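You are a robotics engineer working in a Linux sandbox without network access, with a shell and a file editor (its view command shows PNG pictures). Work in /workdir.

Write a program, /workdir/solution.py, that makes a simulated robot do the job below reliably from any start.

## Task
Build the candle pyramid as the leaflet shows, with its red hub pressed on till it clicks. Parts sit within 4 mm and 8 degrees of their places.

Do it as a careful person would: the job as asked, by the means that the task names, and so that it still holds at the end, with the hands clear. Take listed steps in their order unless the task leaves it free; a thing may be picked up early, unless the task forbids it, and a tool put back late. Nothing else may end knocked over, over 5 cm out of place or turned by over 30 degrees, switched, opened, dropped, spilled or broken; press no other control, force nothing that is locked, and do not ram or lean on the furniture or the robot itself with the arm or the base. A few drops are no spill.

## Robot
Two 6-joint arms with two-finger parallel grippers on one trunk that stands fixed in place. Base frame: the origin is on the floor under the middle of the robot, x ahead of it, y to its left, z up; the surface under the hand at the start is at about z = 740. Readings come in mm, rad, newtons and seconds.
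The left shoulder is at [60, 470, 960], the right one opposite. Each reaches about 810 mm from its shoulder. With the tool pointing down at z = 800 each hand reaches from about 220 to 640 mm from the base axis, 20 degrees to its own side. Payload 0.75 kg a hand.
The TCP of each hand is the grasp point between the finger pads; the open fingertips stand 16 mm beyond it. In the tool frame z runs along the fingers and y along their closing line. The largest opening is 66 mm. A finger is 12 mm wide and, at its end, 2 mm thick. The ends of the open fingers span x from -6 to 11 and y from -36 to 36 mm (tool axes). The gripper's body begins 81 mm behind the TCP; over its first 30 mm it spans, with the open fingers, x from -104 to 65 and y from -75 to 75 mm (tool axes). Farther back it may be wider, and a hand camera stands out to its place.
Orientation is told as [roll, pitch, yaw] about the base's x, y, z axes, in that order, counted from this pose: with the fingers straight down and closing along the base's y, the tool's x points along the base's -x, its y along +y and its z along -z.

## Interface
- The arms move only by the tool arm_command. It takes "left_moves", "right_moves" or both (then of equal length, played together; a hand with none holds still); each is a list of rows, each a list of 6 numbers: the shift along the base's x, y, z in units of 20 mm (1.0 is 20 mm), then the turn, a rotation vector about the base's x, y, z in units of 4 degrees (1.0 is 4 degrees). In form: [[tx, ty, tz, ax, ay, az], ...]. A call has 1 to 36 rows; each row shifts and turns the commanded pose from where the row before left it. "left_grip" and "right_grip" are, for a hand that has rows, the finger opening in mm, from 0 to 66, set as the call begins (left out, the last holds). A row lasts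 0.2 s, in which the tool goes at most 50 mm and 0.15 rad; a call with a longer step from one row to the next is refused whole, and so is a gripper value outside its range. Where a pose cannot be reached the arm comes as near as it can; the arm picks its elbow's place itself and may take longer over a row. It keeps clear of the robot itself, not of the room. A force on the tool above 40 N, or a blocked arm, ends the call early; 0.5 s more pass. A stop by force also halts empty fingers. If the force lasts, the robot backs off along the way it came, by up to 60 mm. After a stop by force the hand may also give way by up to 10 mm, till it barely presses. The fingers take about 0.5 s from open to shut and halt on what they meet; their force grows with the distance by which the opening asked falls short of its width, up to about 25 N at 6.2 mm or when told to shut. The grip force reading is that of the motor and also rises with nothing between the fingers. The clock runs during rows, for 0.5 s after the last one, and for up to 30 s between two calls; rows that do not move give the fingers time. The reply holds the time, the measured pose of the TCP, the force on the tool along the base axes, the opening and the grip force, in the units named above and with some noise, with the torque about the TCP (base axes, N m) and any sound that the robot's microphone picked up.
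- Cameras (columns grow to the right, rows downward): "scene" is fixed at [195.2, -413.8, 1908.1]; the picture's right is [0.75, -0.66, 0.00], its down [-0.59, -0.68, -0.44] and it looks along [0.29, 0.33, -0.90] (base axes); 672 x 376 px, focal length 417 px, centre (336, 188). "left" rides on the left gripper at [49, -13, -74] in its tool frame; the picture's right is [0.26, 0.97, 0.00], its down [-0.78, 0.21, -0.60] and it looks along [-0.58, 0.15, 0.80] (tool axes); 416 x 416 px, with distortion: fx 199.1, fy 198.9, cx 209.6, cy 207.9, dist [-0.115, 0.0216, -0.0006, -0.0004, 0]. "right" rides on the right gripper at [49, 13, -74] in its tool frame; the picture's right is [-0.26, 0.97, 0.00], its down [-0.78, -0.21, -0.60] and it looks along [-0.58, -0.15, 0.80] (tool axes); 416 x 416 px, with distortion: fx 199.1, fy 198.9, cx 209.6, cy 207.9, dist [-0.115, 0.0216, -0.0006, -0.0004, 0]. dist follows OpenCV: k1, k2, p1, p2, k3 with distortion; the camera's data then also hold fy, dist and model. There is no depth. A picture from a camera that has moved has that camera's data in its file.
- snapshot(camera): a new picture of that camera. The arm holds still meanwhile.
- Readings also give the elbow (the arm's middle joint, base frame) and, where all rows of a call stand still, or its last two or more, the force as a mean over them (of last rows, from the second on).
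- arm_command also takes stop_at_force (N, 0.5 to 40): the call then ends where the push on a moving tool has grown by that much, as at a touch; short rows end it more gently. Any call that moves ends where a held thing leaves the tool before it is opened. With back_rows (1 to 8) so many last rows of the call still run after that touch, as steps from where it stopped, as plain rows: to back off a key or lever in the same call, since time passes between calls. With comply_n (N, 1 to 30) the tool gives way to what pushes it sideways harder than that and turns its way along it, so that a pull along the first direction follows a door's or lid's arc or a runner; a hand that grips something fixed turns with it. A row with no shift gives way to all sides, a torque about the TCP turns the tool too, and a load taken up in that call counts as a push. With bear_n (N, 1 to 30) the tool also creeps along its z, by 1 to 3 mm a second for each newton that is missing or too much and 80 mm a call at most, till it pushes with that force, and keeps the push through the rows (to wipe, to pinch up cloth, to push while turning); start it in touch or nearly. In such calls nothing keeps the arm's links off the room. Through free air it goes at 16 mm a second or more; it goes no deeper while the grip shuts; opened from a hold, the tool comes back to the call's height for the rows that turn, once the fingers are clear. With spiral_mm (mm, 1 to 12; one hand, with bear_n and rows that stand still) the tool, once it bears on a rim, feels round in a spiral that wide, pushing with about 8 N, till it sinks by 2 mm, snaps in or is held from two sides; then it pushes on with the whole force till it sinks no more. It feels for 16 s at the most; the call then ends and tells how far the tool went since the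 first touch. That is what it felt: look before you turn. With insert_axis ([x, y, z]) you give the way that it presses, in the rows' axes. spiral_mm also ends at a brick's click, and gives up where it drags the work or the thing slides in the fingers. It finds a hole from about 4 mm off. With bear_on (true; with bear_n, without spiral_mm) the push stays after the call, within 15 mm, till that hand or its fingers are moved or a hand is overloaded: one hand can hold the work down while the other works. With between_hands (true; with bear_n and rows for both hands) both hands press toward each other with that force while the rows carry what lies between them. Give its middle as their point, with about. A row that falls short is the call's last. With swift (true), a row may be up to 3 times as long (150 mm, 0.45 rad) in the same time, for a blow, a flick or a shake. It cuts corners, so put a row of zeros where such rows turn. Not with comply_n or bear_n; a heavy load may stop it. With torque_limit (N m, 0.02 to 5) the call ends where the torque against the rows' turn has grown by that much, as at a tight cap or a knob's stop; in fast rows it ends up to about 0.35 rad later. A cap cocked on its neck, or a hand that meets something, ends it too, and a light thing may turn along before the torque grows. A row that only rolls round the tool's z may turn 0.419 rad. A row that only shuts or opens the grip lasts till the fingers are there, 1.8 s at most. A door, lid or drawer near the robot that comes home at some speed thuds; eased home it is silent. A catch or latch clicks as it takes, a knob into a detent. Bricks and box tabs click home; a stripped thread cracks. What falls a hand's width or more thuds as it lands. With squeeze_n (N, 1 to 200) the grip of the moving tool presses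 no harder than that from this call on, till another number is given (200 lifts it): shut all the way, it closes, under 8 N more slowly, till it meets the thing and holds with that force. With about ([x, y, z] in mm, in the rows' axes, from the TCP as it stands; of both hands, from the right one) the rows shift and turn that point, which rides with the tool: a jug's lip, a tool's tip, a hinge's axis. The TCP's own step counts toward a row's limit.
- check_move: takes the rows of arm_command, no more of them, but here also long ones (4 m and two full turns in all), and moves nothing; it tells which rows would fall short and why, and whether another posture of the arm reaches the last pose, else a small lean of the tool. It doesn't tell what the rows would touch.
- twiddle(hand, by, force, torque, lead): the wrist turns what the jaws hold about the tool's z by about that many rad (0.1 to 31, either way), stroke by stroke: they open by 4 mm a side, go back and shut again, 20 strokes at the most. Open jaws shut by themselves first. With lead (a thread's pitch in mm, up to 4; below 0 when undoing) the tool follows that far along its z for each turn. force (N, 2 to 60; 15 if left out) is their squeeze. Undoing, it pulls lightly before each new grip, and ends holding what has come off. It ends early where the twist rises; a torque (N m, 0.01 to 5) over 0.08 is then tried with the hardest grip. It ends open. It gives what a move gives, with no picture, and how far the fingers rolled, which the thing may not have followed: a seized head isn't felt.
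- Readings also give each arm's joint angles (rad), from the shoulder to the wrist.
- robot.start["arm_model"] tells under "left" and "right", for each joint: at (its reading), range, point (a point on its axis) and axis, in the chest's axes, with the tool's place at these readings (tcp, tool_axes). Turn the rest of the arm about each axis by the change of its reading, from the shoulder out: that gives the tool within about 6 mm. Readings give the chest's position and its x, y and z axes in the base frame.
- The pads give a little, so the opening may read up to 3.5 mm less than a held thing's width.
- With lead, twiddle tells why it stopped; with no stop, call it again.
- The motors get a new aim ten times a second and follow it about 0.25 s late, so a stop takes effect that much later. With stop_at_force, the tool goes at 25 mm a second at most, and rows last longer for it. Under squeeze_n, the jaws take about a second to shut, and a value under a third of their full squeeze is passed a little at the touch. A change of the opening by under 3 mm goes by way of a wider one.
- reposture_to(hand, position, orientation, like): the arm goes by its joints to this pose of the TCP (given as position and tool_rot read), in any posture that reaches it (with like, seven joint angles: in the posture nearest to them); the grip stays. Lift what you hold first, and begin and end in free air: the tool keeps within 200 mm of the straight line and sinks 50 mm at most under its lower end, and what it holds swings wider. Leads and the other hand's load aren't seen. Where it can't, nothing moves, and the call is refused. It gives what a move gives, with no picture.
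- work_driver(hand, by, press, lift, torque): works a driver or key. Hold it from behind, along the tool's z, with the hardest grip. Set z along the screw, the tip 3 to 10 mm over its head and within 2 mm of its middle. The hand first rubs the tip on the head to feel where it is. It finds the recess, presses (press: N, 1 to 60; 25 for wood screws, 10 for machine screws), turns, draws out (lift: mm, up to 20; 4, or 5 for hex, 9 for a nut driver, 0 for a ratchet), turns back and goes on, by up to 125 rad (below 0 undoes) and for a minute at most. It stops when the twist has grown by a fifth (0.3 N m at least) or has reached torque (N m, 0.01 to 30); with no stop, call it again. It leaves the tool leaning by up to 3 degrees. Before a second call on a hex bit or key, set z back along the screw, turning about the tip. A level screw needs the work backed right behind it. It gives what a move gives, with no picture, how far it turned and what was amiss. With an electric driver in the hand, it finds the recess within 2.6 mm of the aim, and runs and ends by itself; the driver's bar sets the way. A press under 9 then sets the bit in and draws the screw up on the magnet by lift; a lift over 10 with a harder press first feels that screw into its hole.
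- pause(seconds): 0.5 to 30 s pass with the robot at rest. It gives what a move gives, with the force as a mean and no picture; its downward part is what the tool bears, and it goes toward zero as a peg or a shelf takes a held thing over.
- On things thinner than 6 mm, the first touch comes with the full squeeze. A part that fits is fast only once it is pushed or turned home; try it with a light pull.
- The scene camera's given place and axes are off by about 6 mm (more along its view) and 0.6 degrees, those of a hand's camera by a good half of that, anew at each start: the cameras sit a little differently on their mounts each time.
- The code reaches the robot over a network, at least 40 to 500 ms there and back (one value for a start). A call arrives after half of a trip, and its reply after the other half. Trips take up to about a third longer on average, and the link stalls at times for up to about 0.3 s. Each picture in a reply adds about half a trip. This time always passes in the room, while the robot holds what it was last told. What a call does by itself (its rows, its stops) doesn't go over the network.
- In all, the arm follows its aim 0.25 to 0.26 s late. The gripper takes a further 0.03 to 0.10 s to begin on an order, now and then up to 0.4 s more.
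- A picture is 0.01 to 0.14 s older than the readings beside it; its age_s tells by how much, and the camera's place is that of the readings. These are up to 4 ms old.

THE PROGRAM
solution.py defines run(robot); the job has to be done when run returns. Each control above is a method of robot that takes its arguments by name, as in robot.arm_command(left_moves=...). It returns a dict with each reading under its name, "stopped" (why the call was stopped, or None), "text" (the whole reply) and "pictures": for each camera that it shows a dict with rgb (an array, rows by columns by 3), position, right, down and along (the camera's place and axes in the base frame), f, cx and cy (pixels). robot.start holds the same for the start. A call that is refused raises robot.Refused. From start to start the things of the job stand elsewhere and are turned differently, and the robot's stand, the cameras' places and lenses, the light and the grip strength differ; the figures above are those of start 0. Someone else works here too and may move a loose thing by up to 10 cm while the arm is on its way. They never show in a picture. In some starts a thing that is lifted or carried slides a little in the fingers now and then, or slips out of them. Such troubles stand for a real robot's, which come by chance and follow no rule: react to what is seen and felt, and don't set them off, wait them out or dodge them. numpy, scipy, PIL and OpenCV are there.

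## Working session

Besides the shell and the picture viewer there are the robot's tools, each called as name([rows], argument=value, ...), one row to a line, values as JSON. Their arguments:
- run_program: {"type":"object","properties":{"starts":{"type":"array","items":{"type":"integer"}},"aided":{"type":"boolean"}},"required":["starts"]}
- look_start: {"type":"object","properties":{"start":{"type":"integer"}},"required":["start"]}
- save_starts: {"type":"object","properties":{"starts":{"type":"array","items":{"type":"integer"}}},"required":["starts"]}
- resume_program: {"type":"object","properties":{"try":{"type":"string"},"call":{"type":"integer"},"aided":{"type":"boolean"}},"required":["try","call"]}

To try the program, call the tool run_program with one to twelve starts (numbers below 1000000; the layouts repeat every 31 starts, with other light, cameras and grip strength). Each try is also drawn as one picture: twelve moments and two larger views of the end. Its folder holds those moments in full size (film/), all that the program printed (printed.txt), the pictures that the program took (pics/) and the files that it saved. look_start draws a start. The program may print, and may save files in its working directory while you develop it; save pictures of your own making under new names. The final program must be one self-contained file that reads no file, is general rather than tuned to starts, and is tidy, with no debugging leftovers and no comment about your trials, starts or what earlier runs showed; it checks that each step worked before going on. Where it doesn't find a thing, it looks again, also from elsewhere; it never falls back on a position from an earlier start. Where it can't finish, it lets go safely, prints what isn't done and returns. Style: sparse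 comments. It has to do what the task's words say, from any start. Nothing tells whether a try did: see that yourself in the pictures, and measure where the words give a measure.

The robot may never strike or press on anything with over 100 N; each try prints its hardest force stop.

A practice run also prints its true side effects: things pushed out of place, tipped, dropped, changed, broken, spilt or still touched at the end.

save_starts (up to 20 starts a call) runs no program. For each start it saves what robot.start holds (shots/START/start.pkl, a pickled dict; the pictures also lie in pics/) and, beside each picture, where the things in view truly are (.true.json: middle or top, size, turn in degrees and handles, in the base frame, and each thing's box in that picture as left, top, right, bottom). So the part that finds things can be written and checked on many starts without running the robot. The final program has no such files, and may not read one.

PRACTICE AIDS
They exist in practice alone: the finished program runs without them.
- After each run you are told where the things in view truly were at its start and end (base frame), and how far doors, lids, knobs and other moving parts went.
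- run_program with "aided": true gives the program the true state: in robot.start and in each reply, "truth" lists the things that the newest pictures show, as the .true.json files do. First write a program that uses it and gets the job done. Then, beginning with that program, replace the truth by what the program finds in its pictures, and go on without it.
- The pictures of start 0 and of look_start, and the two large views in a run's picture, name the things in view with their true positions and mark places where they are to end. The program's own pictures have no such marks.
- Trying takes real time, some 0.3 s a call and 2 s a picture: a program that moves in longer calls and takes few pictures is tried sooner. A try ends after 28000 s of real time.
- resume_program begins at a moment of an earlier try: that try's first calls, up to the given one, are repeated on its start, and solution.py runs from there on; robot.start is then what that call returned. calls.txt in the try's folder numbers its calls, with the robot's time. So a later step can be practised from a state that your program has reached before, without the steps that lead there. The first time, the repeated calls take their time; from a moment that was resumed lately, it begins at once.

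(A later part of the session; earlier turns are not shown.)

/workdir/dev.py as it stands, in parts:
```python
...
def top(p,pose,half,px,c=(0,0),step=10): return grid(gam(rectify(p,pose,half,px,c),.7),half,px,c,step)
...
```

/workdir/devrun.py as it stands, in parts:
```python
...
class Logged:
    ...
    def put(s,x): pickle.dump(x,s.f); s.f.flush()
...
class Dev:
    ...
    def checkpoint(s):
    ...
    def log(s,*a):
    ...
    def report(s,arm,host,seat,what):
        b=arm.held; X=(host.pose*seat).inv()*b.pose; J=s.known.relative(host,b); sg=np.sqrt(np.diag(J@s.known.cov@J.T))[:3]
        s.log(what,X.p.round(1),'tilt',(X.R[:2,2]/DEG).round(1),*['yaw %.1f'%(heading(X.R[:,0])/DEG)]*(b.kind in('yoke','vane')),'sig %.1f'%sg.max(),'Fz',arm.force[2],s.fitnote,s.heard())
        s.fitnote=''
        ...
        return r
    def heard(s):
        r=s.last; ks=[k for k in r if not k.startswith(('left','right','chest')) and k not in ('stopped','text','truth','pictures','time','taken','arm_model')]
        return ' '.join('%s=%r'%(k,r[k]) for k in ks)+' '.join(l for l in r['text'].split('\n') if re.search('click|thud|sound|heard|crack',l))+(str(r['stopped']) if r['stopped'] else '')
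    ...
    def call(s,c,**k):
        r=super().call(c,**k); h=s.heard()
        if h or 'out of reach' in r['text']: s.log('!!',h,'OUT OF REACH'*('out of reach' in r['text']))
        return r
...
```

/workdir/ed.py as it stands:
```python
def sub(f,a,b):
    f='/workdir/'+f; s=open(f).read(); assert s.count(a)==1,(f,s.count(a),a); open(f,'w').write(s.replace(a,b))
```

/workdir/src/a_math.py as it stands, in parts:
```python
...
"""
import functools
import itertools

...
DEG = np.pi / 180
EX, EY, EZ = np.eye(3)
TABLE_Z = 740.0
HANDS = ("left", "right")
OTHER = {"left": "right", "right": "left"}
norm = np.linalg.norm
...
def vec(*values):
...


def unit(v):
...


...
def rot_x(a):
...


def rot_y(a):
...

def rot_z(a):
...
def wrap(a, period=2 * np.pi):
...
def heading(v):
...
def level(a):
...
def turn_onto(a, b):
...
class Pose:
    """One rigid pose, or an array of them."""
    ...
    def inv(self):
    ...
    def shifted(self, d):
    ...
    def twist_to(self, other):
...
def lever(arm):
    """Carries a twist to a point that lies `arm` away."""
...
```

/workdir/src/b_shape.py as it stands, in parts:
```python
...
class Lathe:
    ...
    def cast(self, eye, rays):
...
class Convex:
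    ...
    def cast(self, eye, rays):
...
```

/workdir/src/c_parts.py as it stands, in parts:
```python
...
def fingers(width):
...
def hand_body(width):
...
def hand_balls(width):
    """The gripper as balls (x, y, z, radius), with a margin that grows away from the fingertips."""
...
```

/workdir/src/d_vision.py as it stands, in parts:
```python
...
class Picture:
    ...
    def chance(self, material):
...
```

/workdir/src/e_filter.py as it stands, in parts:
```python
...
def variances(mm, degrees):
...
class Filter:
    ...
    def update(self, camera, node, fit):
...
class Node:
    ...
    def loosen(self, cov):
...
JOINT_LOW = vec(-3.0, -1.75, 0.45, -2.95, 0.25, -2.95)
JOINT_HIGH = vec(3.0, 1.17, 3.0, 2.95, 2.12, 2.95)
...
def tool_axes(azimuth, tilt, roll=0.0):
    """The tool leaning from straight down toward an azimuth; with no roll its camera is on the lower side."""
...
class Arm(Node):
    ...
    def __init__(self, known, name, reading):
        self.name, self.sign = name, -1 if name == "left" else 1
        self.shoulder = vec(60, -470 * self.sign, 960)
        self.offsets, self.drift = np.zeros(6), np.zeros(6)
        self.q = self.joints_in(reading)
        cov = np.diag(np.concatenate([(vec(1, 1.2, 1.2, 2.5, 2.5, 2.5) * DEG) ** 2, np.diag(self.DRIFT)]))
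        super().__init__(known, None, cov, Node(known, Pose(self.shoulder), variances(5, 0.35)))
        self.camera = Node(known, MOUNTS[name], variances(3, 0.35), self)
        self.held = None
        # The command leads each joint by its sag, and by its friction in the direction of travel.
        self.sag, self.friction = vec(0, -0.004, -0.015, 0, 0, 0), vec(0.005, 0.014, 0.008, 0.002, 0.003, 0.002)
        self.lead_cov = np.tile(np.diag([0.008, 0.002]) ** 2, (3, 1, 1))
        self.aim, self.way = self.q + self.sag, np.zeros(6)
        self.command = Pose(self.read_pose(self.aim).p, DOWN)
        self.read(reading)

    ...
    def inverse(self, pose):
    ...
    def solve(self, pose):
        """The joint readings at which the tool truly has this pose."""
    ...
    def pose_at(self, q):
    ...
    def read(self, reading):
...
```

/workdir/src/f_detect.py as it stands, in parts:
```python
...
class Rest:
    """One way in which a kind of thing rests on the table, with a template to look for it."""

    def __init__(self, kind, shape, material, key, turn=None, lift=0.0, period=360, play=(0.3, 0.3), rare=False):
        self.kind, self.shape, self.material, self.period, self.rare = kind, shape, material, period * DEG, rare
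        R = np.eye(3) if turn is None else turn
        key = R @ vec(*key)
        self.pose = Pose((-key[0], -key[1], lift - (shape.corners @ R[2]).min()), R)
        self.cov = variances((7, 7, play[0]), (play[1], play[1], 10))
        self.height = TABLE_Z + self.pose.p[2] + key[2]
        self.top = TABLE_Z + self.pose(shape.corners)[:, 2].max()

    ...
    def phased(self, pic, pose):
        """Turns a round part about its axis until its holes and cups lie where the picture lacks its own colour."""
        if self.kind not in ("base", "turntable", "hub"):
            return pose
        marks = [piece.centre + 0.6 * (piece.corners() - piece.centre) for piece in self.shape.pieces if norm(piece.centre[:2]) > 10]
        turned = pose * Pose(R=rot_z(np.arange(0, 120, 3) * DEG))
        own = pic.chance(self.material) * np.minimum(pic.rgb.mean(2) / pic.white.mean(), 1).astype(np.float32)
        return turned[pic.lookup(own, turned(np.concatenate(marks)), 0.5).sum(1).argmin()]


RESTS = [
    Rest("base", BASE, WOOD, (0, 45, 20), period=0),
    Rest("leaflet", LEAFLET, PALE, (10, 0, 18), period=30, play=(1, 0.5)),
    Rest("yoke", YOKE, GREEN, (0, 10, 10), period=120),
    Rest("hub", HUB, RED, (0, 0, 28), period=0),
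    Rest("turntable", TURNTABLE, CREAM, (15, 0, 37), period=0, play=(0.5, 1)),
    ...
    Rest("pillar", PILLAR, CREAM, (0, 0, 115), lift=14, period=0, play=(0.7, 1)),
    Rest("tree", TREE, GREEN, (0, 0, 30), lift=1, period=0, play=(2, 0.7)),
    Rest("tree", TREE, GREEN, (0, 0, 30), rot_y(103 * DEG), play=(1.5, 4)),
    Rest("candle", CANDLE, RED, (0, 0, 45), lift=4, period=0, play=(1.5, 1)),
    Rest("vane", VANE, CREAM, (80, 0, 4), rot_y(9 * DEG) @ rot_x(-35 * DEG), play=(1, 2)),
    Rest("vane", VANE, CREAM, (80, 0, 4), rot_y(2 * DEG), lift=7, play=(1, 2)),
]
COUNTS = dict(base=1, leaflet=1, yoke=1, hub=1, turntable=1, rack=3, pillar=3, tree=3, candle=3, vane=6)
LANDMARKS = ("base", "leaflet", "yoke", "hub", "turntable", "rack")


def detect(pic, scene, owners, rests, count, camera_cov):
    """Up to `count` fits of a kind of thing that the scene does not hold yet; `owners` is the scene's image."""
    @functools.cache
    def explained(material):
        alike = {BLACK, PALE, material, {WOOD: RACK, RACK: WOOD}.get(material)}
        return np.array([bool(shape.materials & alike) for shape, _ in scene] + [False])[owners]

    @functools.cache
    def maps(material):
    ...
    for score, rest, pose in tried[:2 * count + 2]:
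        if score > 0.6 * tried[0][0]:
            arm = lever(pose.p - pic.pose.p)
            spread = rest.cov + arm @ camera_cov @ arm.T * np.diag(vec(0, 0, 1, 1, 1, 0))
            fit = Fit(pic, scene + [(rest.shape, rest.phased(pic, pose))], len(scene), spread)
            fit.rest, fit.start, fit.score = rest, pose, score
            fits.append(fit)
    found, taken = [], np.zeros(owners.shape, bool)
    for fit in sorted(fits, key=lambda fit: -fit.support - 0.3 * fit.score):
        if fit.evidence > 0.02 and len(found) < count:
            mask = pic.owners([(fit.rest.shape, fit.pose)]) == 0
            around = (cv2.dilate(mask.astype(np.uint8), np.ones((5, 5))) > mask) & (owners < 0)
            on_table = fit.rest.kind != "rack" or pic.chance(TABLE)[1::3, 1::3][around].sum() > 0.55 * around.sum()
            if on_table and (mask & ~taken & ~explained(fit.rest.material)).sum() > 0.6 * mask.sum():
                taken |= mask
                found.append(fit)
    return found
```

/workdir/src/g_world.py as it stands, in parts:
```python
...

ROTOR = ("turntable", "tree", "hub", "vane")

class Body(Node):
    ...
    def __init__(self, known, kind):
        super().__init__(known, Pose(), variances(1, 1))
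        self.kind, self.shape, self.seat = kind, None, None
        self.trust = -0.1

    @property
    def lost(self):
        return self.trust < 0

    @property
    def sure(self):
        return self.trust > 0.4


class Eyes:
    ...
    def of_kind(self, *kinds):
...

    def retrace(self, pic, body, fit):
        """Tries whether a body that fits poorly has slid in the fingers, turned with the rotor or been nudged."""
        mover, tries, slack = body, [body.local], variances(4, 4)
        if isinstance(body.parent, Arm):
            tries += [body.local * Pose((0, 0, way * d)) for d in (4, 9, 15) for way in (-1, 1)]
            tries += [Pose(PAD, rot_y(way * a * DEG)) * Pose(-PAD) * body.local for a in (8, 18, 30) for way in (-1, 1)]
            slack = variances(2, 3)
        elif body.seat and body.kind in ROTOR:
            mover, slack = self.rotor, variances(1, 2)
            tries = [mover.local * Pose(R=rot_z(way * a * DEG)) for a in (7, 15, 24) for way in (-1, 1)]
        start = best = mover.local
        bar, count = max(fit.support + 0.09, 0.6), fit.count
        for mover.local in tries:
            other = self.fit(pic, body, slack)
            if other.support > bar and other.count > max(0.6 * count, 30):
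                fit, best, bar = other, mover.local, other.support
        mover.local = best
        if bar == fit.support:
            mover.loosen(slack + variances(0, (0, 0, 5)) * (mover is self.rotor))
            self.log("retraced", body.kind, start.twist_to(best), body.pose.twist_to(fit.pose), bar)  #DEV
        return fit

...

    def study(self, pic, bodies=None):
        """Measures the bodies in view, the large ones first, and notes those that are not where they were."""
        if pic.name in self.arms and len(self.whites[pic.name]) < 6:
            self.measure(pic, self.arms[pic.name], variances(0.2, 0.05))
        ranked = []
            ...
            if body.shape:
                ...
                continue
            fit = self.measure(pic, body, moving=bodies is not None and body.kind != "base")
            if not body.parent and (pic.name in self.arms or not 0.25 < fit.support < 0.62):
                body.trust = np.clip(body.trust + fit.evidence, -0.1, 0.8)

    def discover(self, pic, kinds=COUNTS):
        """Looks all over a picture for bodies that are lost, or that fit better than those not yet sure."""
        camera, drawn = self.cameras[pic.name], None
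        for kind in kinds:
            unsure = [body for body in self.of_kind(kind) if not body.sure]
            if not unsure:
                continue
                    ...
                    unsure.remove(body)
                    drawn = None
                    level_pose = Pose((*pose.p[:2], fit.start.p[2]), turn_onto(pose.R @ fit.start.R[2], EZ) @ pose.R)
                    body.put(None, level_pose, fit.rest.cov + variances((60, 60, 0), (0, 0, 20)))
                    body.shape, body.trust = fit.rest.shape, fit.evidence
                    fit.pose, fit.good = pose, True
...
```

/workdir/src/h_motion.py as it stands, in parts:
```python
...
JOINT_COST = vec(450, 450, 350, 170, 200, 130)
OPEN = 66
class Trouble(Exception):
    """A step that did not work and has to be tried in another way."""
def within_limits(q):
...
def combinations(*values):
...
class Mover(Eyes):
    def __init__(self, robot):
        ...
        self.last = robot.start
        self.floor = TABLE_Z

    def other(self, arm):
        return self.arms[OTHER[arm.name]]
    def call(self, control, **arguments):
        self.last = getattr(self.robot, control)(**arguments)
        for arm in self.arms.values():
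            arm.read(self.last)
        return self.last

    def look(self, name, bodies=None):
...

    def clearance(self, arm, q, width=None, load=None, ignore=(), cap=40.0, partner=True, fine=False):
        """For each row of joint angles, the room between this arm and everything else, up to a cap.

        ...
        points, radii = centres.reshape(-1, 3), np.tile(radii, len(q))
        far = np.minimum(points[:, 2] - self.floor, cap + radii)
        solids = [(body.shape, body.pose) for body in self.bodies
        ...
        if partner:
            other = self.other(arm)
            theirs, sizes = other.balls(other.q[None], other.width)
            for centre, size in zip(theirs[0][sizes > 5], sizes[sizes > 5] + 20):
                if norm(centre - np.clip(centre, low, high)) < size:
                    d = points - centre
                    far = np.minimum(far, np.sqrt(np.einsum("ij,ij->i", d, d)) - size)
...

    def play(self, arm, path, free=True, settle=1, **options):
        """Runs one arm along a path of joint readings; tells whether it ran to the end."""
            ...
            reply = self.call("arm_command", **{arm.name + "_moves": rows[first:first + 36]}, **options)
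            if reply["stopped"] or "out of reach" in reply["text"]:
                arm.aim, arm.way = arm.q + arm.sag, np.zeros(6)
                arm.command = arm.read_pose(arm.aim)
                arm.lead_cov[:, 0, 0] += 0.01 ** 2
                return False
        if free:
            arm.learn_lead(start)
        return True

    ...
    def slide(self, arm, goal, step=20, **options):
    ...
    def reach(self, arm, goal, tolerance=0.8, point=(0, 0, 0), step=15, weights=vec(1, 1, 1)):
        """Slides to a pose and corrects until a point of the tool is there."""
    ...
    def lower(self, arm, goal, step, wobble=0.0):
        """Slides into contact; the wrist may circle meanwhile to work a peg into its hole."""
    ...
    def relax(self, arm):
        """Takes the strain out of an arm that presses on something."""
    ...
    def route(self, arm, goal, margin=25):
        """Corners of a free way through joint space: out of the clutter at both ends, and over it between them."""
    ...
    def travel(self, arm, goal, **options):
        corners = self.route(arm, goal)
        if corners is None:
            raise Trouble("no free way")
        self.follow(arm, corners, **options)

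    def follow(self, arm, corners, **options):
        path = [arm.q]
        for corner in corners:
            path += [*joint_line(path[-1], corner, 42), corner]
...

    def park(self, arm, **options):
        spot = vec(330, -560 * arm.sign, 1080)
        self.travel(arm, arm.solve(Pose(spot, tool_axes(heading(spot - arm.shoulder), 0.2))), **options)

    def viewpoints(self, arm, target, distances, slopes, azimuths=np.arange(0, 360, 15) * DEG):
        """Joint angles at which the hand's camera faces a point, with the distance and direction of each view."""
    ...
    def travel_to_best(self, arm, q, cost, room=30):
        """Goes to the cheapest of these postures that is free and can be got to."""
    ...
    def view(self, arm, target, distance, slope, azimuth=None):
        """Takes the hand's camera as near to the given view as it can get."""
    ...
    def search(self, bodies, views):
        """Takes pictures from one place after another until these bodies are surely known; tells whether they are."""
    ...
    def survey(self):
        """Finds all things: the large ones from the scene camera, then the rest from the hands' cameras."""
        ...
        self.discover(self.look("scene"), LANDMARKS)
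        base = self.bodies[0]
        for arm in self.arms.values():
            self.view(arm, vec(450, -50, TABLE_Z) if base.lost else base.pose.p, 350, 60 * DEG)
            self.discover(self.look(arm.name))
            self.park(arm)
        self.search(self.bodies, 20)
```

```bash
cd /workdir; cp -r src src_024; python - <<'E'
from ed import sub
# ---- rests
sub('src/f_detect.py','''    def __init__(self, kind, shape, material, key, turn=None, lift=0.0, period=360, play=(0.3, 0.3), rare=False):
        self.kind, self.shape, self.material, self.period, self.rare = kind, shape, material, period * DEG, rare
''','''    def __init__(self, kind, shape, material, key, turn=None, lift=0.0, period=360, play=(0.3, 0.3), rare=False):
        self.kind, self.shape, self.material, self.period = kind, shape, material, period * DEG
        self.rare, self.on_table = rare, lift == 0
''')
sub('src/f_detect.py','''    Rest("tree", TREE, GREEN, (0, 0, 30), lift=1, period=0, play=(2, 0.7)),
    Rest("tree", TREE, GREEN, (0, 0, 30), rot_y(103 * DEG), play=(1.5, 4)),
''','''    Rest("tree", TREE, GREEN, (0, 0, 30), period=0, play=(2.5, 0.7)),
    Rest("tree", TREE, GREEN, (0, 0, 30), rot_y(103 * DEG), play=(1.5, 4)),
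''')
sub('src/f_detect.py','''    Rest("vane", VANE, CREAM, (80, 0, 4), rot_y(2 * DEG), lift=7, play=(1, 2)),
]''','''    Rest("vane", VANE, CREAM, (80, 0, 4), rot_y(2 * DEG), lift=7, play=(1, 2)),
    # After a fall: lying on the table, or propped on something.
    *[Rest(*thing, lift=lift, play=play, rare=True) for lift, play in ((0, (1, 3)), (13, (11, 10))) for thing in (
        ("turntable", TURNTABLE, CREAM, (0, 0, 37), rot_y(106.5 * DEG)),
        ("pillar", PILLAR, CREAM, (0, 0, 60), rot_y(90 * DEG)),
        ("candle", CANDLE, RED, (0, 0, 37), rot_y(90 * DEG)),
        ("hub", HUB, RED, (0, 0, 14), rot_y(90 * DEG)),
        ("vane", VANE, CREAM, (80, 0, 4), rot_x(145 * DEG)))],
    *[Rest(*thing, lift=13, play=(11, 10), rare=True) for thing in (
        ("tree", TREE, GREEN, (0, 0, 30), rot_y(103 * DEG)),
        ("yoke", YOKE, GREEN, (0, 10, 10)),
        ("vane", VANE, CREAM, (80, 0, 4), rot_x(-30 * DEG)))],
    Rest("hub", HUB, RED, (0, 0, 28), lift=13, period=0, play=(11, 10), rare=True),
]''')
sub('src/f_detect.py','''            on_table = fit.rest.kind != "rack" or pic.chance(TABLE)[1::3, 1::3][around].sum() > 0.55 * around.sum()
''','''            on_table = fit.rest.kind != "rack" or (pic.chance(TABLE)[1::3, 1::3][around].sum() > 0.55 * around.sum() and abs(fit.pose.p[1]) < 600)
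''')
sub('src/f_detect.py','key=lambda fit: -fit.support - 0.3 * fit.score):','key=lambda fit: 0.1 * fit.rest.rare - fit.support - 0.3 * fit.score):')
# ---- world
sub('src/g_world.py','''        self.trust = -0.1

    @property
    def lost(self):
        return self.trust < 0

    @property
    def sure(self):
        return self.trust > 0.4
''','''        self.trust, self.failures = -0.1, 0

    @property
    def lost(self):
        return self.trust < 0 or isinstance(self.parent, Body) and self.parent.lost

    @property
    def sure(self):
        return self.trust > 0.25 or self.parent is not None
''')
s=open('src/g_world.py').read()
a=s.index('    def retrace('); b=s.index('    def study(')
s=s[:a]+'''    def retrace(self, pic, body, fit, gain):
        """Tries whether a body that fits poorly has slid in the fingers, turned with the rotor or been nudged."""
        mover, tries, slack = body, [body.local], variances((6, 6, 2), (3, 3, 6))
        if isinstance(body.parent, Arm):
            tries += [body.local * Pose((0, 0, way * d)) for d in (4, 9, 15) for way in (-1, 1)]
            tries += [Pose(PAD, rot_y(way * a * DEG)) * Pose(-PAD) * body.local for a in (8, 18, 30) for way in (-1, 1)]
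            slack = variances(1.5, 3)
        elif body.seat:
            mover, slack = self.rotor, variances(0.8, (1, 1, 3))
            tries = [mover.local * Pose(R=rot_z(way * a * DEG)) for a in (6, 13, 21, 30, 40) for way in (-1, 1)]
        start = best = mover.local
        first, bar = fit, max(fit.support + gain, 0.62)
        for mover.local in tries:
            other = self.fit(pic, body, slack)
            if other.support > bar and other.count > max(0.7 * first.count, 30):
                fit, best, bar = other, mover.local, other.support + 0.02
        mover.local = best
        if fit is not first:
            mover.loosen(slack + variances(0, (0, 0, 5)) * (mover is self.rotor))
            self.log("retraced", body.kind, start.twist_to(best), body.pose.twist_to(fit.pose), first.count, first.support, bar)  #DEV
        return fit

    def measure(self, pic, node, slack=variances(0.7, 0.7), at_work=False):
        """Fits a body or a hand's fingers to the picture and, if the outline is borne out, learns from it."""
        camera = self.cameras[pic.name]
        fit = self.fit(pic, node, slack)
        if at_work and fit.count > 35:
            limit, gain = (0.68, 0.1) if node.seat and node.kind in ("turntable", "hub") else (0.48, 0.2)
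            if fit.support < limit:
                fit = self.retrace(pic, node, fit, gain)
        pic.fits[node], fit.good, fit.bad = fit, fit.support > 0.52, fit.count > 25 and fit.support < 0.33
        if fit.good:
            spread = self.known.spread(camera, node)
            gap = node.pose.twist_to(fit.pose)
            fit.surprise = gap @ np.linalg.solve(np.eye(6) + fit.weight @ (spread + variances(0.3, 0.2)), fit.weight @ gap)
            if fit.surprise > 25 and isinstance(node, Body):
                node.loosen(variances(3, 3))
            self.known.update(camera, node, fit)
            pic.pose = camera.pose
        return fit

'''+s[b:]
open('src/g_world.py','w').write(s)
sub('src/g_world.py','''            fit = self.measure(pic, body, moving=bodies is not None and body.kind != "base")
            if not body.parent and (pic.name in self.arms or not 0.25 < fit.support < 0.62):
                body.trust = np.clip(body.trust + fit.evidence, -0.1, 0.8)
''','''            fit = self.measure(pic, body, at_work=body.kind in ROTOR if body.seat else bodies is not None)
            if not body.parent and (pic.name in self.arms or not 0.25 < fit.support < 0.62):
                body.trust = np.clip(body.trust + fit.evidence, -0.1, 0.8)
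            elif body.seat and body.parent in pic.fits and pic.fits[body.parent].good:
                body.trust = np.clip(body.trust + 0.3 * fit.good - 0.3 * fit.bad, -0.1, 0.8)

    def lose(self, body):
        """Notes that a body is no longer where it was, but probably near."""
        if body.parent:
            body.put(None, Pose((*body.pose.p[:2], TABLE_Z), body.pose.R), variances(1, 1))
        body.trust, body.seat, self.thorough = -0.1, None, True
        self.log("lost", body.kind, body.pose.p.round())  #DEV

    def host(self, kind):
        return self.of_kind(PARTS[kind].host)[0]

    def free_seats(self, kind):
        return [seat for seat in PARTS[kind].seats if all(body.seat is not seat for body in self.bodies)]

    def check_seats(self, pic):
        """Looks whether a lost part has dropped into a seat."""
        for body in self.bodies:
            if body.shape and body.lost and not body.parent and body.kind in STEPS and (self.host(body.kind).seat or PARTS[body.kind].host == "base"):
                host, before = self.host(body.kind), body.local
                for seat in self.free_seats(body.kind):
                    body.put(host, seat, variances(1.5, 2))
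                    if self.measure(pic, body).evidence > 0.08:
                        body.seat, body.trust = seat, 0.4
                        break
                else:
                    body.put(None, before, variances(1, 1))
''')
sub('src/g_world.py','''        camera, drawn = self.cameras[pic.name], None
''','''        camera, drawn = self.cameras[pic.name], None
        self.check_seats(pic)
''')
sub('src/g_world.py','''                    drawn = None
                    level_pose''','''                    drawn = None
                    if body is self.base:
                        pose = min((pose * Pose(R=rot_z(k * 120 * DEG)) for k in range(3)), key=lambda pose: norm(pose.R - body.pose.R))
                    level_pose''')
sub('src/g_world.py','ROTOR = ("turntable", "tree", "hub", "vane")','STEPS = ("turntable", "tree", "pillar", "yoke", "candle", "hub", "vane")\nROTOR = ("turntable", "tree", "hub", "vane")')
# ---- motion
sub('src/h_motion.py','''        self.floor = TABLE_Z

    def other''','''        self.floor, self.heard = TABLE_Z, ""

    def other''')
sub('src/h_motion.py','''        for arm in self.arms.values():
            arm.read(self.last)
        return self.last
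''','''        self.heard += str(self.last.get("heard") or "")
        for arm in self.arms.values():
            arm.read(self.last)
        return self.last

    def check_holds(self):
        for arm in self.arms.values():
            body = arm.held
            if body and arm.width < min(0.4 * PARTS[body.kind].thickness, 4):
                arm.held = None
                self.lose(body)
                raise Trouble(f"the {body.kind} slipped out")
''')
sub('src/h_motion.py','''    def clearance(self, arm, q, width=None, load=None, ignore=(), cap=40.0, partner=True, fine=False):
''','''    def distances(self, points, far, ignore):
        """How far each point is from the things and the robot's stand, exact up to its own limit."""
        solids = [(body.shape, body.pose) for body in self.bodies if body.shape and body not in ignore]
        low, high = points.min(0) - 100, points.max(0) + 100
        for shape, pose in solids + [(STAND, Pose())]:
            centre = pose(shape.centre)
            if norm(centre - np.clip(centre, low, high)) < shape.radius:
                d = points - centre
                near = np.flatnonzero(np.einsum("ij,ij->i", d, d) < np.maximum(shape.radius + far, 0) ** 2)
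                far[near] = shape.distance(pose.local(points[near]), far[near])
        return far

    def clearance(self, arm, q, width=None, load=None, ignore=(), cap=40.0, partner=True, fine=False):
''')
s=open('src/h_motion.py').read()
a=s.index('        far = np.minimum(points[:, 2] - self.floor, cap + radii)'); b=s.index('            theirs, sizes = other.balls')
s=s[:a]+'''        other = self.other(arm)
        far = self.distances(points, np.minimum(points[:, 2] - self.floor, cap + radii), [*ignore, arm.held, partner or other.held])
        if partner:
            low, high = points.min(0) - 100, points.max(0) + 100
'''+s[b:]
open('src/h_motion.py','w').write(s)
sub('src/h_motion.py','''                arm.lead_cov[:, 0, 0] += 0.01 ** 2
                return False
''','''                arm.lead_cov[:, 0, 0] += 0.01 ** 2
                self.check_holds()
                return False
        self.check_holds()
''')
sub('src/h_motion.py','''        corners = self.route(arm, goal)
        if corners is None:
            raise Trouble("no free way")
        self.follow(arm, corners, **options)
''','''        """Goes to a posture; the other arm makes way if need be."""
        corners = self.clearance(arm, goal[None], ignore=self.bodies)[0] > 20 and self.route(arm, goal)
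        if not corners:
            self.park(self.other(arm))
            corners = self.route(arm, goal)
        self.follow(arm, corners, **options)
''')
sub('src/h_motion.py','''        path = [arm.q]
        for corner in corners:''','''        if not corners:
            raise Trouble("no free way")
        path = [arm.q]
        for corner in corners:''')
sub('src/h_motion.py','''    def park(self, arm, **options):
        spot = vec(330, -560 * arm.sign, 1080)
        self.travel(arm, arm.solve(Pose(spot, tool_axes(heading(spot - arm.shoulder), 0.2))), **options)
''','''    def park(self, arm):
        spot = vec(330, -500 * arm.sign, 1080)
        if norm(arm.pose.p - spot) > 60:
            self.follow(arm, self.route(arm, arm.solve(Pose(spot, tool_axes(heading(spot - arm.shoulder), 0.2)))))
''')
sub('src/h_motion.py','''        base = self.bodies[0]
        for arm in self.arms.values():
            self.view(arm, vec(450, -50, TABLE_Z) if base.lost else base.pose.p, 350, 60 * DEG)
''','''        for arm in self.arms.values():
            self.view(arm, vec(450, -50, TABLE_Z) if self.base.lost else self.base.pose.p, 350, 60 * DEG)
''')
sub('src/h_motion.py','''        self.search(self.bodies, 20)
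''','''        if not self.search(self.bodies, 9):
            self.thorough = True
            self.search(self.of_kind(*STEPS), 8)
''')
sub('devrun.py','''    def heard(s):''','''    def hear(s):''')
sub('devrun.py',"s.fitnote,s.heard())","s.fitnote,s.hear())")
sub('devrun.py',"h=s.heard()","h=s.hear()")
E
cat > src/i_plan.py <<'E'


# ---------------------------------------------------------------- grips and seats

BACK_OFF, HOVER = 45, 18


def backed(distance):
    return Pose((0, 0, -distance))


def turned(angle):
    return Pose(R=rot_z(angle))


class Part:
    """How a kind of part is held and where it sits.

    A hold is (point, finger depth beyond it, tilts of the tool, cost).  `entry` is how far the part goes into its seat.
    """

    def __init__(self, shape, thickness, opening, turns, holds, host=None, seats=(), entry=0.0, rise=None, azimuth=0):
        self.thickness, self.opening, self.host, self.seats = thickness, opening, host, list(seats)
        self.entry, self.rise = entry, (rise or entry) + HOVER
        self.period = 2 * np.pi / turns if turns < 24 else 0
        self.turns = turned(np.arange(turns) * 2 * np.pi / turns)
        rows = [(*point, depth, tilt, flip, cost + 0.3 * ((min(abs(tilt), 100) - 40) / 30) ** 2 + 0.4 * (tilt < 0) + 0.5 * flip)
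                for point, depth, tilts, cost in holds for tilt in tilts for flip in (0, 1)]
        *point, depth, tilt, flip, costs = np.array(rows).T
        R = tool_axes(azimuth * DEG, tilt * DEG, flip * np.pi)
        grips = Pose(np.transpose(point) - R @ PAD + R[..., 2] * depth[:, None], R)
        balls = hand_balls(opening)[hand_balls(opening)[:, 2] < -60]
        room = [(shape.distance(points, np.full(len(balls), 99.0)) - balls[:, 3]).min() for points in grips(balls[:, :3])]
        self.grips, self.costs = grips[np.array(room) > 1], costs[np.array(room) > 1]


def on_axis(height, depth, tilts, cost=0.0):
    return (0, 0, height), depth, tilts, cost


ASKEW = (45, 60, 75, 90, 115, 135)
PARTS = dict(
    base=Part(BASE, 15, 40, 24, [on_axis(32, 6, (15, 30, 45))]),
    turntable=Part(TURNTABLE, 13, 40, 24, [on_axis(88, 7, (35, 50, 65, 80)), on_axis(70, 7, (50, 65, 80), 0.15)], "base", [Pose((0, 0, 20))], 20),
    tree=Part(TREE, 27, 46, 24, [on_axis(22, 5, (15, 30, *ASKEW))], "turntable", [Pose((*xy, 29.7)) for xy in TREE_HOLES], 7.3),
    pillar=Part(PILLAR, 13, 34, 24, [on_axis(z, 7, (30, 45, 60, 75), (z - 70) / 200) for z in (70, 105, 130)] + [on_axis(105, 2.5, ASKEW, 1)],
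                "base", [Pose((*xy, 8)) for xy in PILLAR_HOLES], 12),
    yoke=Part(YOKE, 12, 30, 3, [((0, r, 5.5), 0.5, (20, 30, 40, 50), 0) for r in (34, 44)], "base", [Pose((0, 0, 170))], 12, 60, -90),
    candle=Part(CANDLE, 12, 34, 24, [on_axis(52, 7, (15, 30, 45, 60, 75)), on_axis(48, 2, ASKEW, 1)],
                "base", [Pose((*xy, 23.8)) for xy in CUPS], 12.7),
    hub=Part(HUB, 62.5, OPEN, 24, [on_axis(16, 6, (30, 45, 60, 75))], "turntable", [Pose((0, 0, 195))], 13),
    vane=Part(VANE, 8, 19, 1, [((x, 0, 5), 0, range(-60, 61, 15), x / 25) for x in (3, 14, 27)], "hub", SLOTS, 16.4))


def strain(q):
    """A cost for joints near their limits, infinite beyond them."""
    margin = np.minimum(q - JOINT_LOW, JOINT_HIGH - q)
    return np.where(within_limits(q), (np.maximum(1 - margin / vec(0.2, 0.2, 0.5, 0.4, 0.3, 0.4), 0) ** 2).sum(-1), np.inf)


def cheapest(options):
    """The option (cost, ...) with the least finite cost, or None."""
    return min((option for option in options if np.isfinite(option[0])), key=lambda option: option[0], default=None)


class Planner(Mover):
    def access(self, arm, body, poses, grips, rise, wanted=True):
        """Costs [pose, grip] of holding a body there, with room to leave upward with it and backward without it."""
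        part = PARTS[body.kind]
        tools = poses[:, None] * grips
        stations = [tools * backed(BACK_OFF * s) for s in (0, 0.4, 1)] + [tools.shifted(EZ * rise * s) for s in (0.5, 1) if rise]
        q = np.array([arm.solve(station) for station in stations])
        cost = np.where(wanted & (np.ptp(q, axis=0) < 0.9).all(-1), strain(q).max(0), np.inf)
        cost += norm((q[0] - arm.ready) * JOINT_COST, axis=-1) / 1500 + self.random.random(cost.shape) * self.unrest
        room = np.full(cost.shape, 12.0)
        for k, station in enumerate(q):
            ok = np.isfinite(cost) & (room > 3)
            if ok.any():
                width = part.opening if k < 3 else part.thickness
                room[ok] = np.minimum(room[ok], self.clearance(arm, station[ok], width, False, [body], 12, False, True))
        return np.where(room > 3, cost + (1 - room / 12) ** 2, np.inf)

    def takings(self, arm, body, pose=None, wanted=True):
        """For each grip, the cost of taking a body with it and the tool's pose on the body."""
        part = PARTS[body.kind]
        cost = self.access(arm, body, (pose or body.pose) * part.turns, part.grips, 40, wanted)
        return cost.min(0) + part.costs, part.turns[cost.argmin(0)] * part.grips

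    def settings(self, arm, body, goal, rise, wanted=True):
        """For each grip, or the one that the body is held with, the cost of setting it at a goal and its pose there."""
        part = PARTS[body.kind]
        grips = body.local.inv()[None] if body is arm.held else part.grips
        cost = self.access(arm, body, goal * part.turns, grips, rise, wanted)
        return cost.min(0), goal * part.turns[cost.argmin(0)]

    @contextlib.contextmanager
    def supposing(self, angle):
        """Plans as if the rotor were turned."""
        start, self.rotor.local = self.rotor.local, turned(angle) * self.rotor.local
        try:
            yield
        finally:
            self.rotor.local = start

    def seatings(self, body, wanted, turning):
        """Costs of seating a body with each wanted grip of each arm, as {(arm, seat, turn of the rotor): costs}."""
        costs = {}
        for angle in np.arange(-160, 181, 20) * DEG if turning else [0]:
            effort = 0.4 * bool(angle) + 0.25 * abs(angle)
            with self.supposing(angle):
                for (arm, grips), seat in itertools.product(wanted.items(), self.free_seats(body.kind)):
                    if np.any(grips):
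                        goal = self.host(body.kind).pose * seat
                        costs[arm, seat, angle] = self.settings(arm, body, goal, PARTS[body.kind].rise, grips)[0] + effort
        return costs

    def can_turn(self, kind):
        return kind in ("tree", "vane") and any(body.seat for body in self.of_kind(kind))

    def plan(self, kind, sources, turning):
        """For each seat that can be filled, the best way as (cost, arm, body, grip, seat, turn of the rotor)."""
        takings = {(arm, body): self.takings(arm, body) for arm in self.arms.values() for body in sources}
        wanted = {arm: np.isfinite([takings[arm, body][0] for body in sources]).any(0) for arm in self.arms.values()}
        options = []
        for (arm, seat, angle), setting in self.seatings(sources[0], wanted, turning).items():
            for body in sources:
                total = takings[arm, body][0] + setting + 0.5 * body.failures + 3 * bool(body.seat)
                options.append((total.min(), arm, body, takings[arm, body][1][total.argmin()], seat, angle))
        plans = [cheapest(option for option in options if option[4] is seat) for seat in self.free_seats(kind)]
        return [plan for plan in plans if plan]

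    def handle(self, kind, angle):
        """The best way to turn the rotor by a seated part, as (cost, arm, body, grip)."""
        part, options = PARTS[kind], []
        for arm, body in itertools.product(self.arms.values(), self.of_kind(kind)):
            if body.seat and not arm.held:
                grips = part.turns[:, None] * part.grips
                tools = body.pose * grips
                spokes = (tools.p + tools.R @ PAD - self.base.pose.p) * (1, 1, 0)
                radii = norm(spokes, axis=-1)
                cost = np.where(np.abs((spokes * tools.R[..., 1]).sum(-1)) < 0.25 * radii, 100 / radii + part.costs / 3, np.inf)
                for share in (0, 0.5, 1.1):
                    with self.supposing(angle * share):
                        cost += self.access(arm, body, body.pose * part.turns, part.grips, 0, np.isfinite(cost)) / 2
                        cost[np.abs(arm.solve(body.pose * grips) - arm.solve(tools)).max(-1) > 2] = np.inf
                options.append((cost.min(), arm, body, grips[np.unravel_index(cost.argmin(), cost.shape)]))
        return cheapest(options)

    def room_around(self, body, pose, cap):
        points = pose(body.shape.skin)
        return self.distances(points, np.full(len(points), float(cap)), [body]).min()

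    def stopovers(self, body):
        """Free places on the table, each with the cost of seating the body from there."""
        needs = {arm: np.full(len(PARTS[body.kind].costs), np.inf) for arm in self.arms.values()}
        holder = body.parent if isinstance(body.parent, Arm) else None
        if holder:
            holder.held = None
        for (arm, _, _), costs in self.seatings(body, dict.fromkeys(needs, True), self.can_turn(body.kind)).items():
            needs[arm] = np.minimum(needs[arm], costs)
        rests, places = [rest for rest in RESTS if rest.kind == body.kind and rest.on_table], []
        for _ in range(600):
            spot = self.random.uniform((260, -260, TABLE_Z), (520, 260, TABLE_Z))
            place = Pose(spot, rot_z(self.random.uniform(0, 2 * np.pi))) * self.random.choice(rests).pose
            if len(places) < 40 and self.room_around(body, place, 30) > 25:
                onward = min((self.takings(arm, body, place, np.isfinite(need))[0] + need).min() for arm, need in needs.items())
                places.append((min(onward, 20), place))
        if holder:
            holder.held = body
        return places

    def remoteness(self, spot):
        """By how much a base at this spot is too far off for one of the arms."""
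        return max(norm((spot - self.arms[name].shoulder)[:2]) - limit for name, limit in (("left", 698), ("right", 660)))

    def base_sites(self):
        """Free places for the base that both arms reach well, each with a cost."""
        places = []
        for x, y in zip(*combinations(np.arange(340, 580, 12.0), np.arange(-220, 120, 12.0))):
            spot = vec(x, y, TABLE_Z)
            cost = max(self.remoteness(spot) + 50, 0) / 25 + norm(spot - self.base.pose.p) / 100
            room = self.room_around(self.base, Pose(spot), 35) if self.remoteness(spot) < self.remoteness(self.base.pose.p) - 10 else 0
            if room > 8:
                places.append((cost + 2 * (1 - room / 35) ** 2, Pose(spot, self.base.pose.R)))
        return sorted(places, key=lambda place: place[0])[:12]

    def watch(self, arm, target, points, distance=150, across=None):
        """Brings a free hand's camera to where it sees most of these points, if need be across another line of sight."""
        q, distances, directions = self.viewpoints(arm, target, distance * vec(1, 1.3, 1.8, 2.4), vec(20, 35, 50) * DEG)
        cost = np.log(distances) + np.abs(directions[:, 2] + 0.5) + 0.5 * strain(q) + self.random.random(len(q)) * self.unrest
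        if across is not None:
            cost += 1.5 * (directions @ unit(across * (1, 1, 0))) ** 2
        worker = self.other(arm)
        scene = [(worker.shape, worker.pose), *worker.solids(arm.name)]
        scene += [(body.shape, body.pose) for body in self.bodies if not body.lost and body is not worker.held]
        cameras = arm.pose_at(q) * arm.camera.local
        for point in points:
            rays = cameras.p - point
            local = (cameras.inv() * Pose(point)).p
            hidden = np.abs(local[:, :2]).max(1) > 0.95 * local[:, 2]
            hidden |= cast(scene, point, rays / norm(rays, axis=1, keepdims=True))[0] < distances
            own = [(shape, arm.camera.local.inv()) for shape in (fingers(OPEN - 6), hand_body(OPEN))]
            hidden |= cast(own, np.zeros(3), local / norm(local, axis=1, keepdims=True))[1] >= 0
            cost += 4 / len(points) * hidden
        self.travel_to_best(arm, q, cost, 22)
E
python - <<'E'
from ed import sub
sub('src/a_math.py','import functools\n','import contextlib\nimport functools\n')
sub('src/e_filter.py','''        self.held = None
''','''        self.held = None
        self.ready = self.inverse(Pose((330, -500 * self.sign, 1080), tool_axes(0.0, 0.2)))
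''')
sub('src/h_motion.py','''        spot = vec(330, -500 * arm.sign, 1080)
        if norm(arm.pose.p - spot) > 60:
            self.follow(arm, self.route(arm, arm.solve(Pose(spot, tool_axes(heading(spot - arm.shoulder), 0.2)))))
''','''        if np.abs(arm.q - arm.ready).max() > 0.1:
            self.follow(arm, self.route(arm, arm.ready))
''')
sub('src/h_motion.py','''        self.floor, self.heard = TABLE_Z, ""
''','''        self.floor, self.heard = TABLE_Z, ""
        self.unrest = 0.0
''')
E
cat > src/j_handle.py <<'E'


# ---------------------------------------------------------------- handling

class Handler(Planner):
    def confirm(self, arm, body):
        """Looks at a body and makes sure that it is still about where it was."""
        pic = self.look(arm.name, [body])
        if body in pic.fits and pic.fits[body].count > 25 and pic.fits[body].support < 0.4 and not body.seat or body.lost:
            self.lose(body)
            self.discover(pic, [body.kind])
            raise Trouble(f"the {body.kind} is not where it was")

    def approach(self, arm, body, grip, tolerance):
        """Brings the open fingers around a body."""
        self.travel(arm, arm.solve(body.pose * grip * backed(BACK_OFF)), **{arm.name + "_grip": PARTS[body.kind].opening})
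        if not body.seat:
            body.loosen(variances((2, 2, 0.3), (0.3, 0.3, 2)))
        for distance in (14, 0):
            self.confirm(arm, body)
            self.reach(arm, body.pose * grip * backed(distance), tolerance + distance / 10)

    def pick(self, arm, body, grip):
        part = PARTS[body.kind]
        self.tag = "pick " + body.kind  #DEV
        self.approach(arm, body, grip, 0.8)
        self.confirm(arm, body)
        self.log("at grip", arm.pose.twist_to(body.pose * grip))  #DEV
        if norm(arm.pose.p - (body.pose * grip).p) > 1.3:
            self.reach(arm, body.pose * grip, 1)
        self.grip(arm, 0, squeeze_n=6)
        self.grip(arm, 0, squeeze_n=200)
        self.log("closed", arm.width, arm.pose.twist_to(body.pose * grip))  #DEV
        if abs(arm.width - part.thickness) > 5:
            self.let_go(arm, part.opening)
            self.lose(body)
            raise Trouble(f"the {body.kind} is not in the grip")
        local = arm.pose.inv() * body.pose
        centred = Pose(R=turn_onto(local.R @ grip.R[:, 1], EY) @ local.R)
        contact = grip(PAD)
        body.put(arm, centred.shifted(local(contact) * (1, 0, 1) - centred(contact)), variances(0, 0))
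        body.seat, body.trust, arm.held = None, 0.8, body
        self.unsettle(arm, 1.0, 2.0)
        self.slide(arm, arm.pose.shifted(EZ * 40), 5, free=False)
        before = body.local  #DEV
        self.look(arm.name, [body])
        self.log("lifted", arm.width, before.twist_to(body.local))  #DEV

    def unsettle(self, arm, mm, degrees):
        """Allows for the held part having slid or swung between the fingers."""
        to_origin = lever(arm.held.local.p - PAD + 5 * EZ)
        arm.held.loosen(to_origin @ variances(mm * vec(1, 0.3, 1), degrees * vec(0.6, 1, 0.6)) @ to_origin.T)

    def let_go(self, arm, opening):
        self.grip(arm, opening)
        self.slide(arm, arm.pose * backed(BACK_OFF), 8, free=False)

    def aim(self, arm, goal, height):
        """The tool's pose that holds its part this high over a goal."""
        part, body = PARTS[arm.held.kind], arm.held
        now = goal.inv() * body.pose
        turn = heading((turn_onto(now.R[:, 2], EZ) @ now.R)[:, 0])
        return (goal * turned(turn - wrap(turn, part.period) if part.period else turn) * body.local.inv()).shifted(EZ * height)

    def hover(self, arm, goal, rise):
        """Carries the held part to above a goal."""
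        cost, poses = self.settings(arm, arm.held, goal, rise)
        if not np.isfinite(cost[0]):
            raise Trouble("the place is out of reach")
        self.travel(arm, arm.solve((poses[0] * arm.held.local.inv()).shifted(EZ * rise)))
        self.unsettle(arm, 1.5, 2)

    def put_down(self, arm, places):
        """Sets the held part on the table, at the best of these (cost, pose)."""
        body = arm.held
        self.tag = "down " + body.kind  #DEV
        best = cheapest((cost + self.settings(arm, body, place, 30)[0][0], place) for cost, place in places)
        if not best:
            raise Trouble("no place on the table")
        place = best[1]
        self.log("put down", body.kind, best[0], place.p.round(), place.tilt() / DEG)  #DEV
        self.hover(arm, place, 30)
        self.look(arm.name)
        self.reach(arm, self.aim(arm, place, 6), 1.5, body.local.p, 5)
        self.lower(arm, self.aim(arm, place, -4), 1.5)
        self.relax(arm)
        body.put(None, Pose((*body.pose.p[:2], place.p[2]), body.pose.R), variances((4, 4, 1), (2, 2, 4)))
        arm.held = None
        self.let_go(arm, PARTS[body.kind].opening)
        self.confirm(arm, body)

    def inspect(self, arm):
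        """Looks with both hands at the held part and at what it goes onto."""
        near = dict(tree=["turntable"], yoke=["turntable", "pillar"], hub=["turntable", "yoke"], vane=["turntable", "yoke", "hub", "vane"])
        bodies = [self.base, arm.held] + [body for body in self.of_kind(*near.get(arm.held.kind, ())) if body.seat]
        host = self.host(arm.held.kind)
        fits = [self.look(name, bodies).fits.get(host) for name in (arm.name, OTHER[arm.name])]
        if any(fit and fit.bad for fit in fits) and not any(fit and fit.good for fit in fits):
            self.lose(self.base)
            raise Trouble("the pyramid is not where it was")

    def push(self, arm, seat, height, wobble, stray=0):
        """Lowers the held part toward a height over its seat; gives the height that it is then seen at."""
        host = self.host(arm.held.kind)
        goal = self.aim(arm, host.pose * seat, height).shifted(stray)
        self.lower(arm, goal, max(0.5 if wobble else 1.5, norm(goal.p - arm.pose.p) / 30), wobble)
        self.unsettle(arm, 1.0, 1.5)
        self.base.loosen(variances((0.2, 0.2, 0), (0, 0, 0.1)))
        if host is not self.base or arm.held.kind == "yoke":
            self.rotor.loosen(variances(0.1, (0.4, 0.4, 3)))
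        self.inspect(arm)
        self.report(arm, host, seat, "pushed")  #DEV
        return (host.pose * seat).local(arm.held.pose.p)[2]

    def press_home(self, arm, seat, height):
        """Pushes a part that has entered its seat to the bottom, the hub until it clicks; tells whether it got there."""
        hub = arm.held.kind == "hub"
        for beyond in (3, 8, 15, 24, 34) if hub else (3, 8, 15):
            if self.clicked() if hub else height < 1.3:
                return True
            height = self.push(arm, seat, -beyond, 1.0 * (beyond > 3))
        return height < 2.8 or hub and self.clicked()

    def clicked(self):
        return "snap" in self.heard or "click" in self.heard

    def thread_yoke(self, arm, seat):
        """Lowers the yoke over the tip of the shaft, which may lean."""
        for height in (215, 213, 196):
            goal = self.aim(arm, self.base.pose * seat, 0)
            goal = goal.shifted(self.rotor.pose((0, 0, height)) - (goal * arm.held.local).p)
            self.reach(arm, goal, 1, arm.held.local.p, 5, vec(1, 1, 0.3))
            self.inspect(arm)
            self.report(arm, self.base, seat, "thread")  #DEV
        self.reach(arm, self.aim(arm, self.base.pose * seat, PARTS["yoke"].entry + 9), 2, arm.held.local.p, 3)

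    def insert(self, arm, seat):
        body = arm.held
        part, host = PARTS[body.kind], self.host(body.kind)
        self.tag = "set " + body.kind  #DEV
        self.hover(arm, host.pose * seat, part.rise)
        target = (host.pose * seat)((0, 0, part.rise - HOVER))
        skin = body.pose(body.shape.skin)
        near = np.exp(-norm(skin - target, axis=1) / (100 if body.kind == "yoke" else 30))
        points = [*self.random.choice(skin, 8, p=near / near.sum()), *target + 9 * level(np.arange(4) * np.pi / 2) + 3 * EZ]
        self.watch(self.other(arm), target, points, 220 if body.kind == "yoke" else 150, target - arm.camera.pose.p)
        self.inspect(arm)
        self.report(arm, host, seat, "far")  #DEV
        if body.kind == "yoke":
            self.thread_yoke(arm, seat)
        self.reach(arm, self.aim(arm, host.pose * seat, part.entry + 6), 2, body.local.p, 5)
        self.heard = ""
        for attempt in range(12):
            self.inspect(arm)
            self.report(arm, host, seat, "over")  #DEV
            stray = self.random.normal(0, 0.7 * (attempt > 3), 3) * (1, 1, 0)
            self.reach(arm, self.aim(arm, host.pose * seat, part.entry + 3).shifted(stray), 0.6, body.local.p, 5, vec(1, 1, 0.3))
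            height = self.push(arm, seat, part.entry - 7, 1.5 * (attempt > 0), stray)
            if (height < part.entry - 2.5 or self.clicked()) and self.press_home(arm, seat, height):
                break
            now = (host.pose * seat).local(body.pose.p)[2]
            self.slide(arm, arm.pose.shifted(EZ * (5 + max(part.entry - now, 0))), 5, free=False)
            self.unsettle(arm, 0.7, 1)
        else:
            raise Trouble(f"the {body.kind} does not go in")
        self.relax(arm)
        body.put(host, host.pose.inv() * body.pose, variances(1.5, 2))
        body.seat, body.trust, arm.held = seat, 0.4, None
        self.let_go(arm, part.opening)
        self.tag = "done " + body.kind  #DEV
        if body.kind in ROTOR:
            self.rotor.loosen(variances(0.1, (0.5, 0.5, 4)))
        for name in HANDS:
            self.look(name)
        self.log("sits", body.kind, "after", attempt + 1, seat.local(body.local.p), body.local.tilt() / DEG, body.trust)  #DEV

    def turn_rotor(self, kind, angle):
        """Turns the rotor by a seated tree or vane that lies loosely between the fingers."""
        self.tag = "turn"  #DEV
        for step in np.clip(angle, -70 * DEG, 70 * DEG) * vec(1, 0.6, 0.3):
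            best = self.handle(kind, step)
            if best:
                break
        else:
            raise Trouble("the rotor is out of reach")
        _, arm, body, grip = best
        self.park(self.other(arm))
        self.approach(arm, body, grip, 1.5)
        self.grip(arm, PARTS[kind].thickness + 6)
        axis, before = self.base.pose, self.rotor.local
        angles = np.linspace(0, step + np.sign(step) * 4 * DEG, int(abs(step) / DEG / 3) + 3)[1:]
        self.play(arm, arm.solve(axis * turned(angles) * axis.inv() * body.pose * grip), settle=3)
        self.rotor.local = turned(step) * self.rotor.local
        self.rotor.loosen(variances(0.2, (0.7, 0.7, 5)))
        self.let_go(arm, PARTS[kind].opening)
        self.look(arm.name)
        self.log("turned", arm.name, step / DEG, before.twist_to(self.rotor.local))  #DEV
E
cat > src/k_build.py <<'E'


# ---------------------------------------------------------------- the job

class Builder(Handler):
    def next_step(self):
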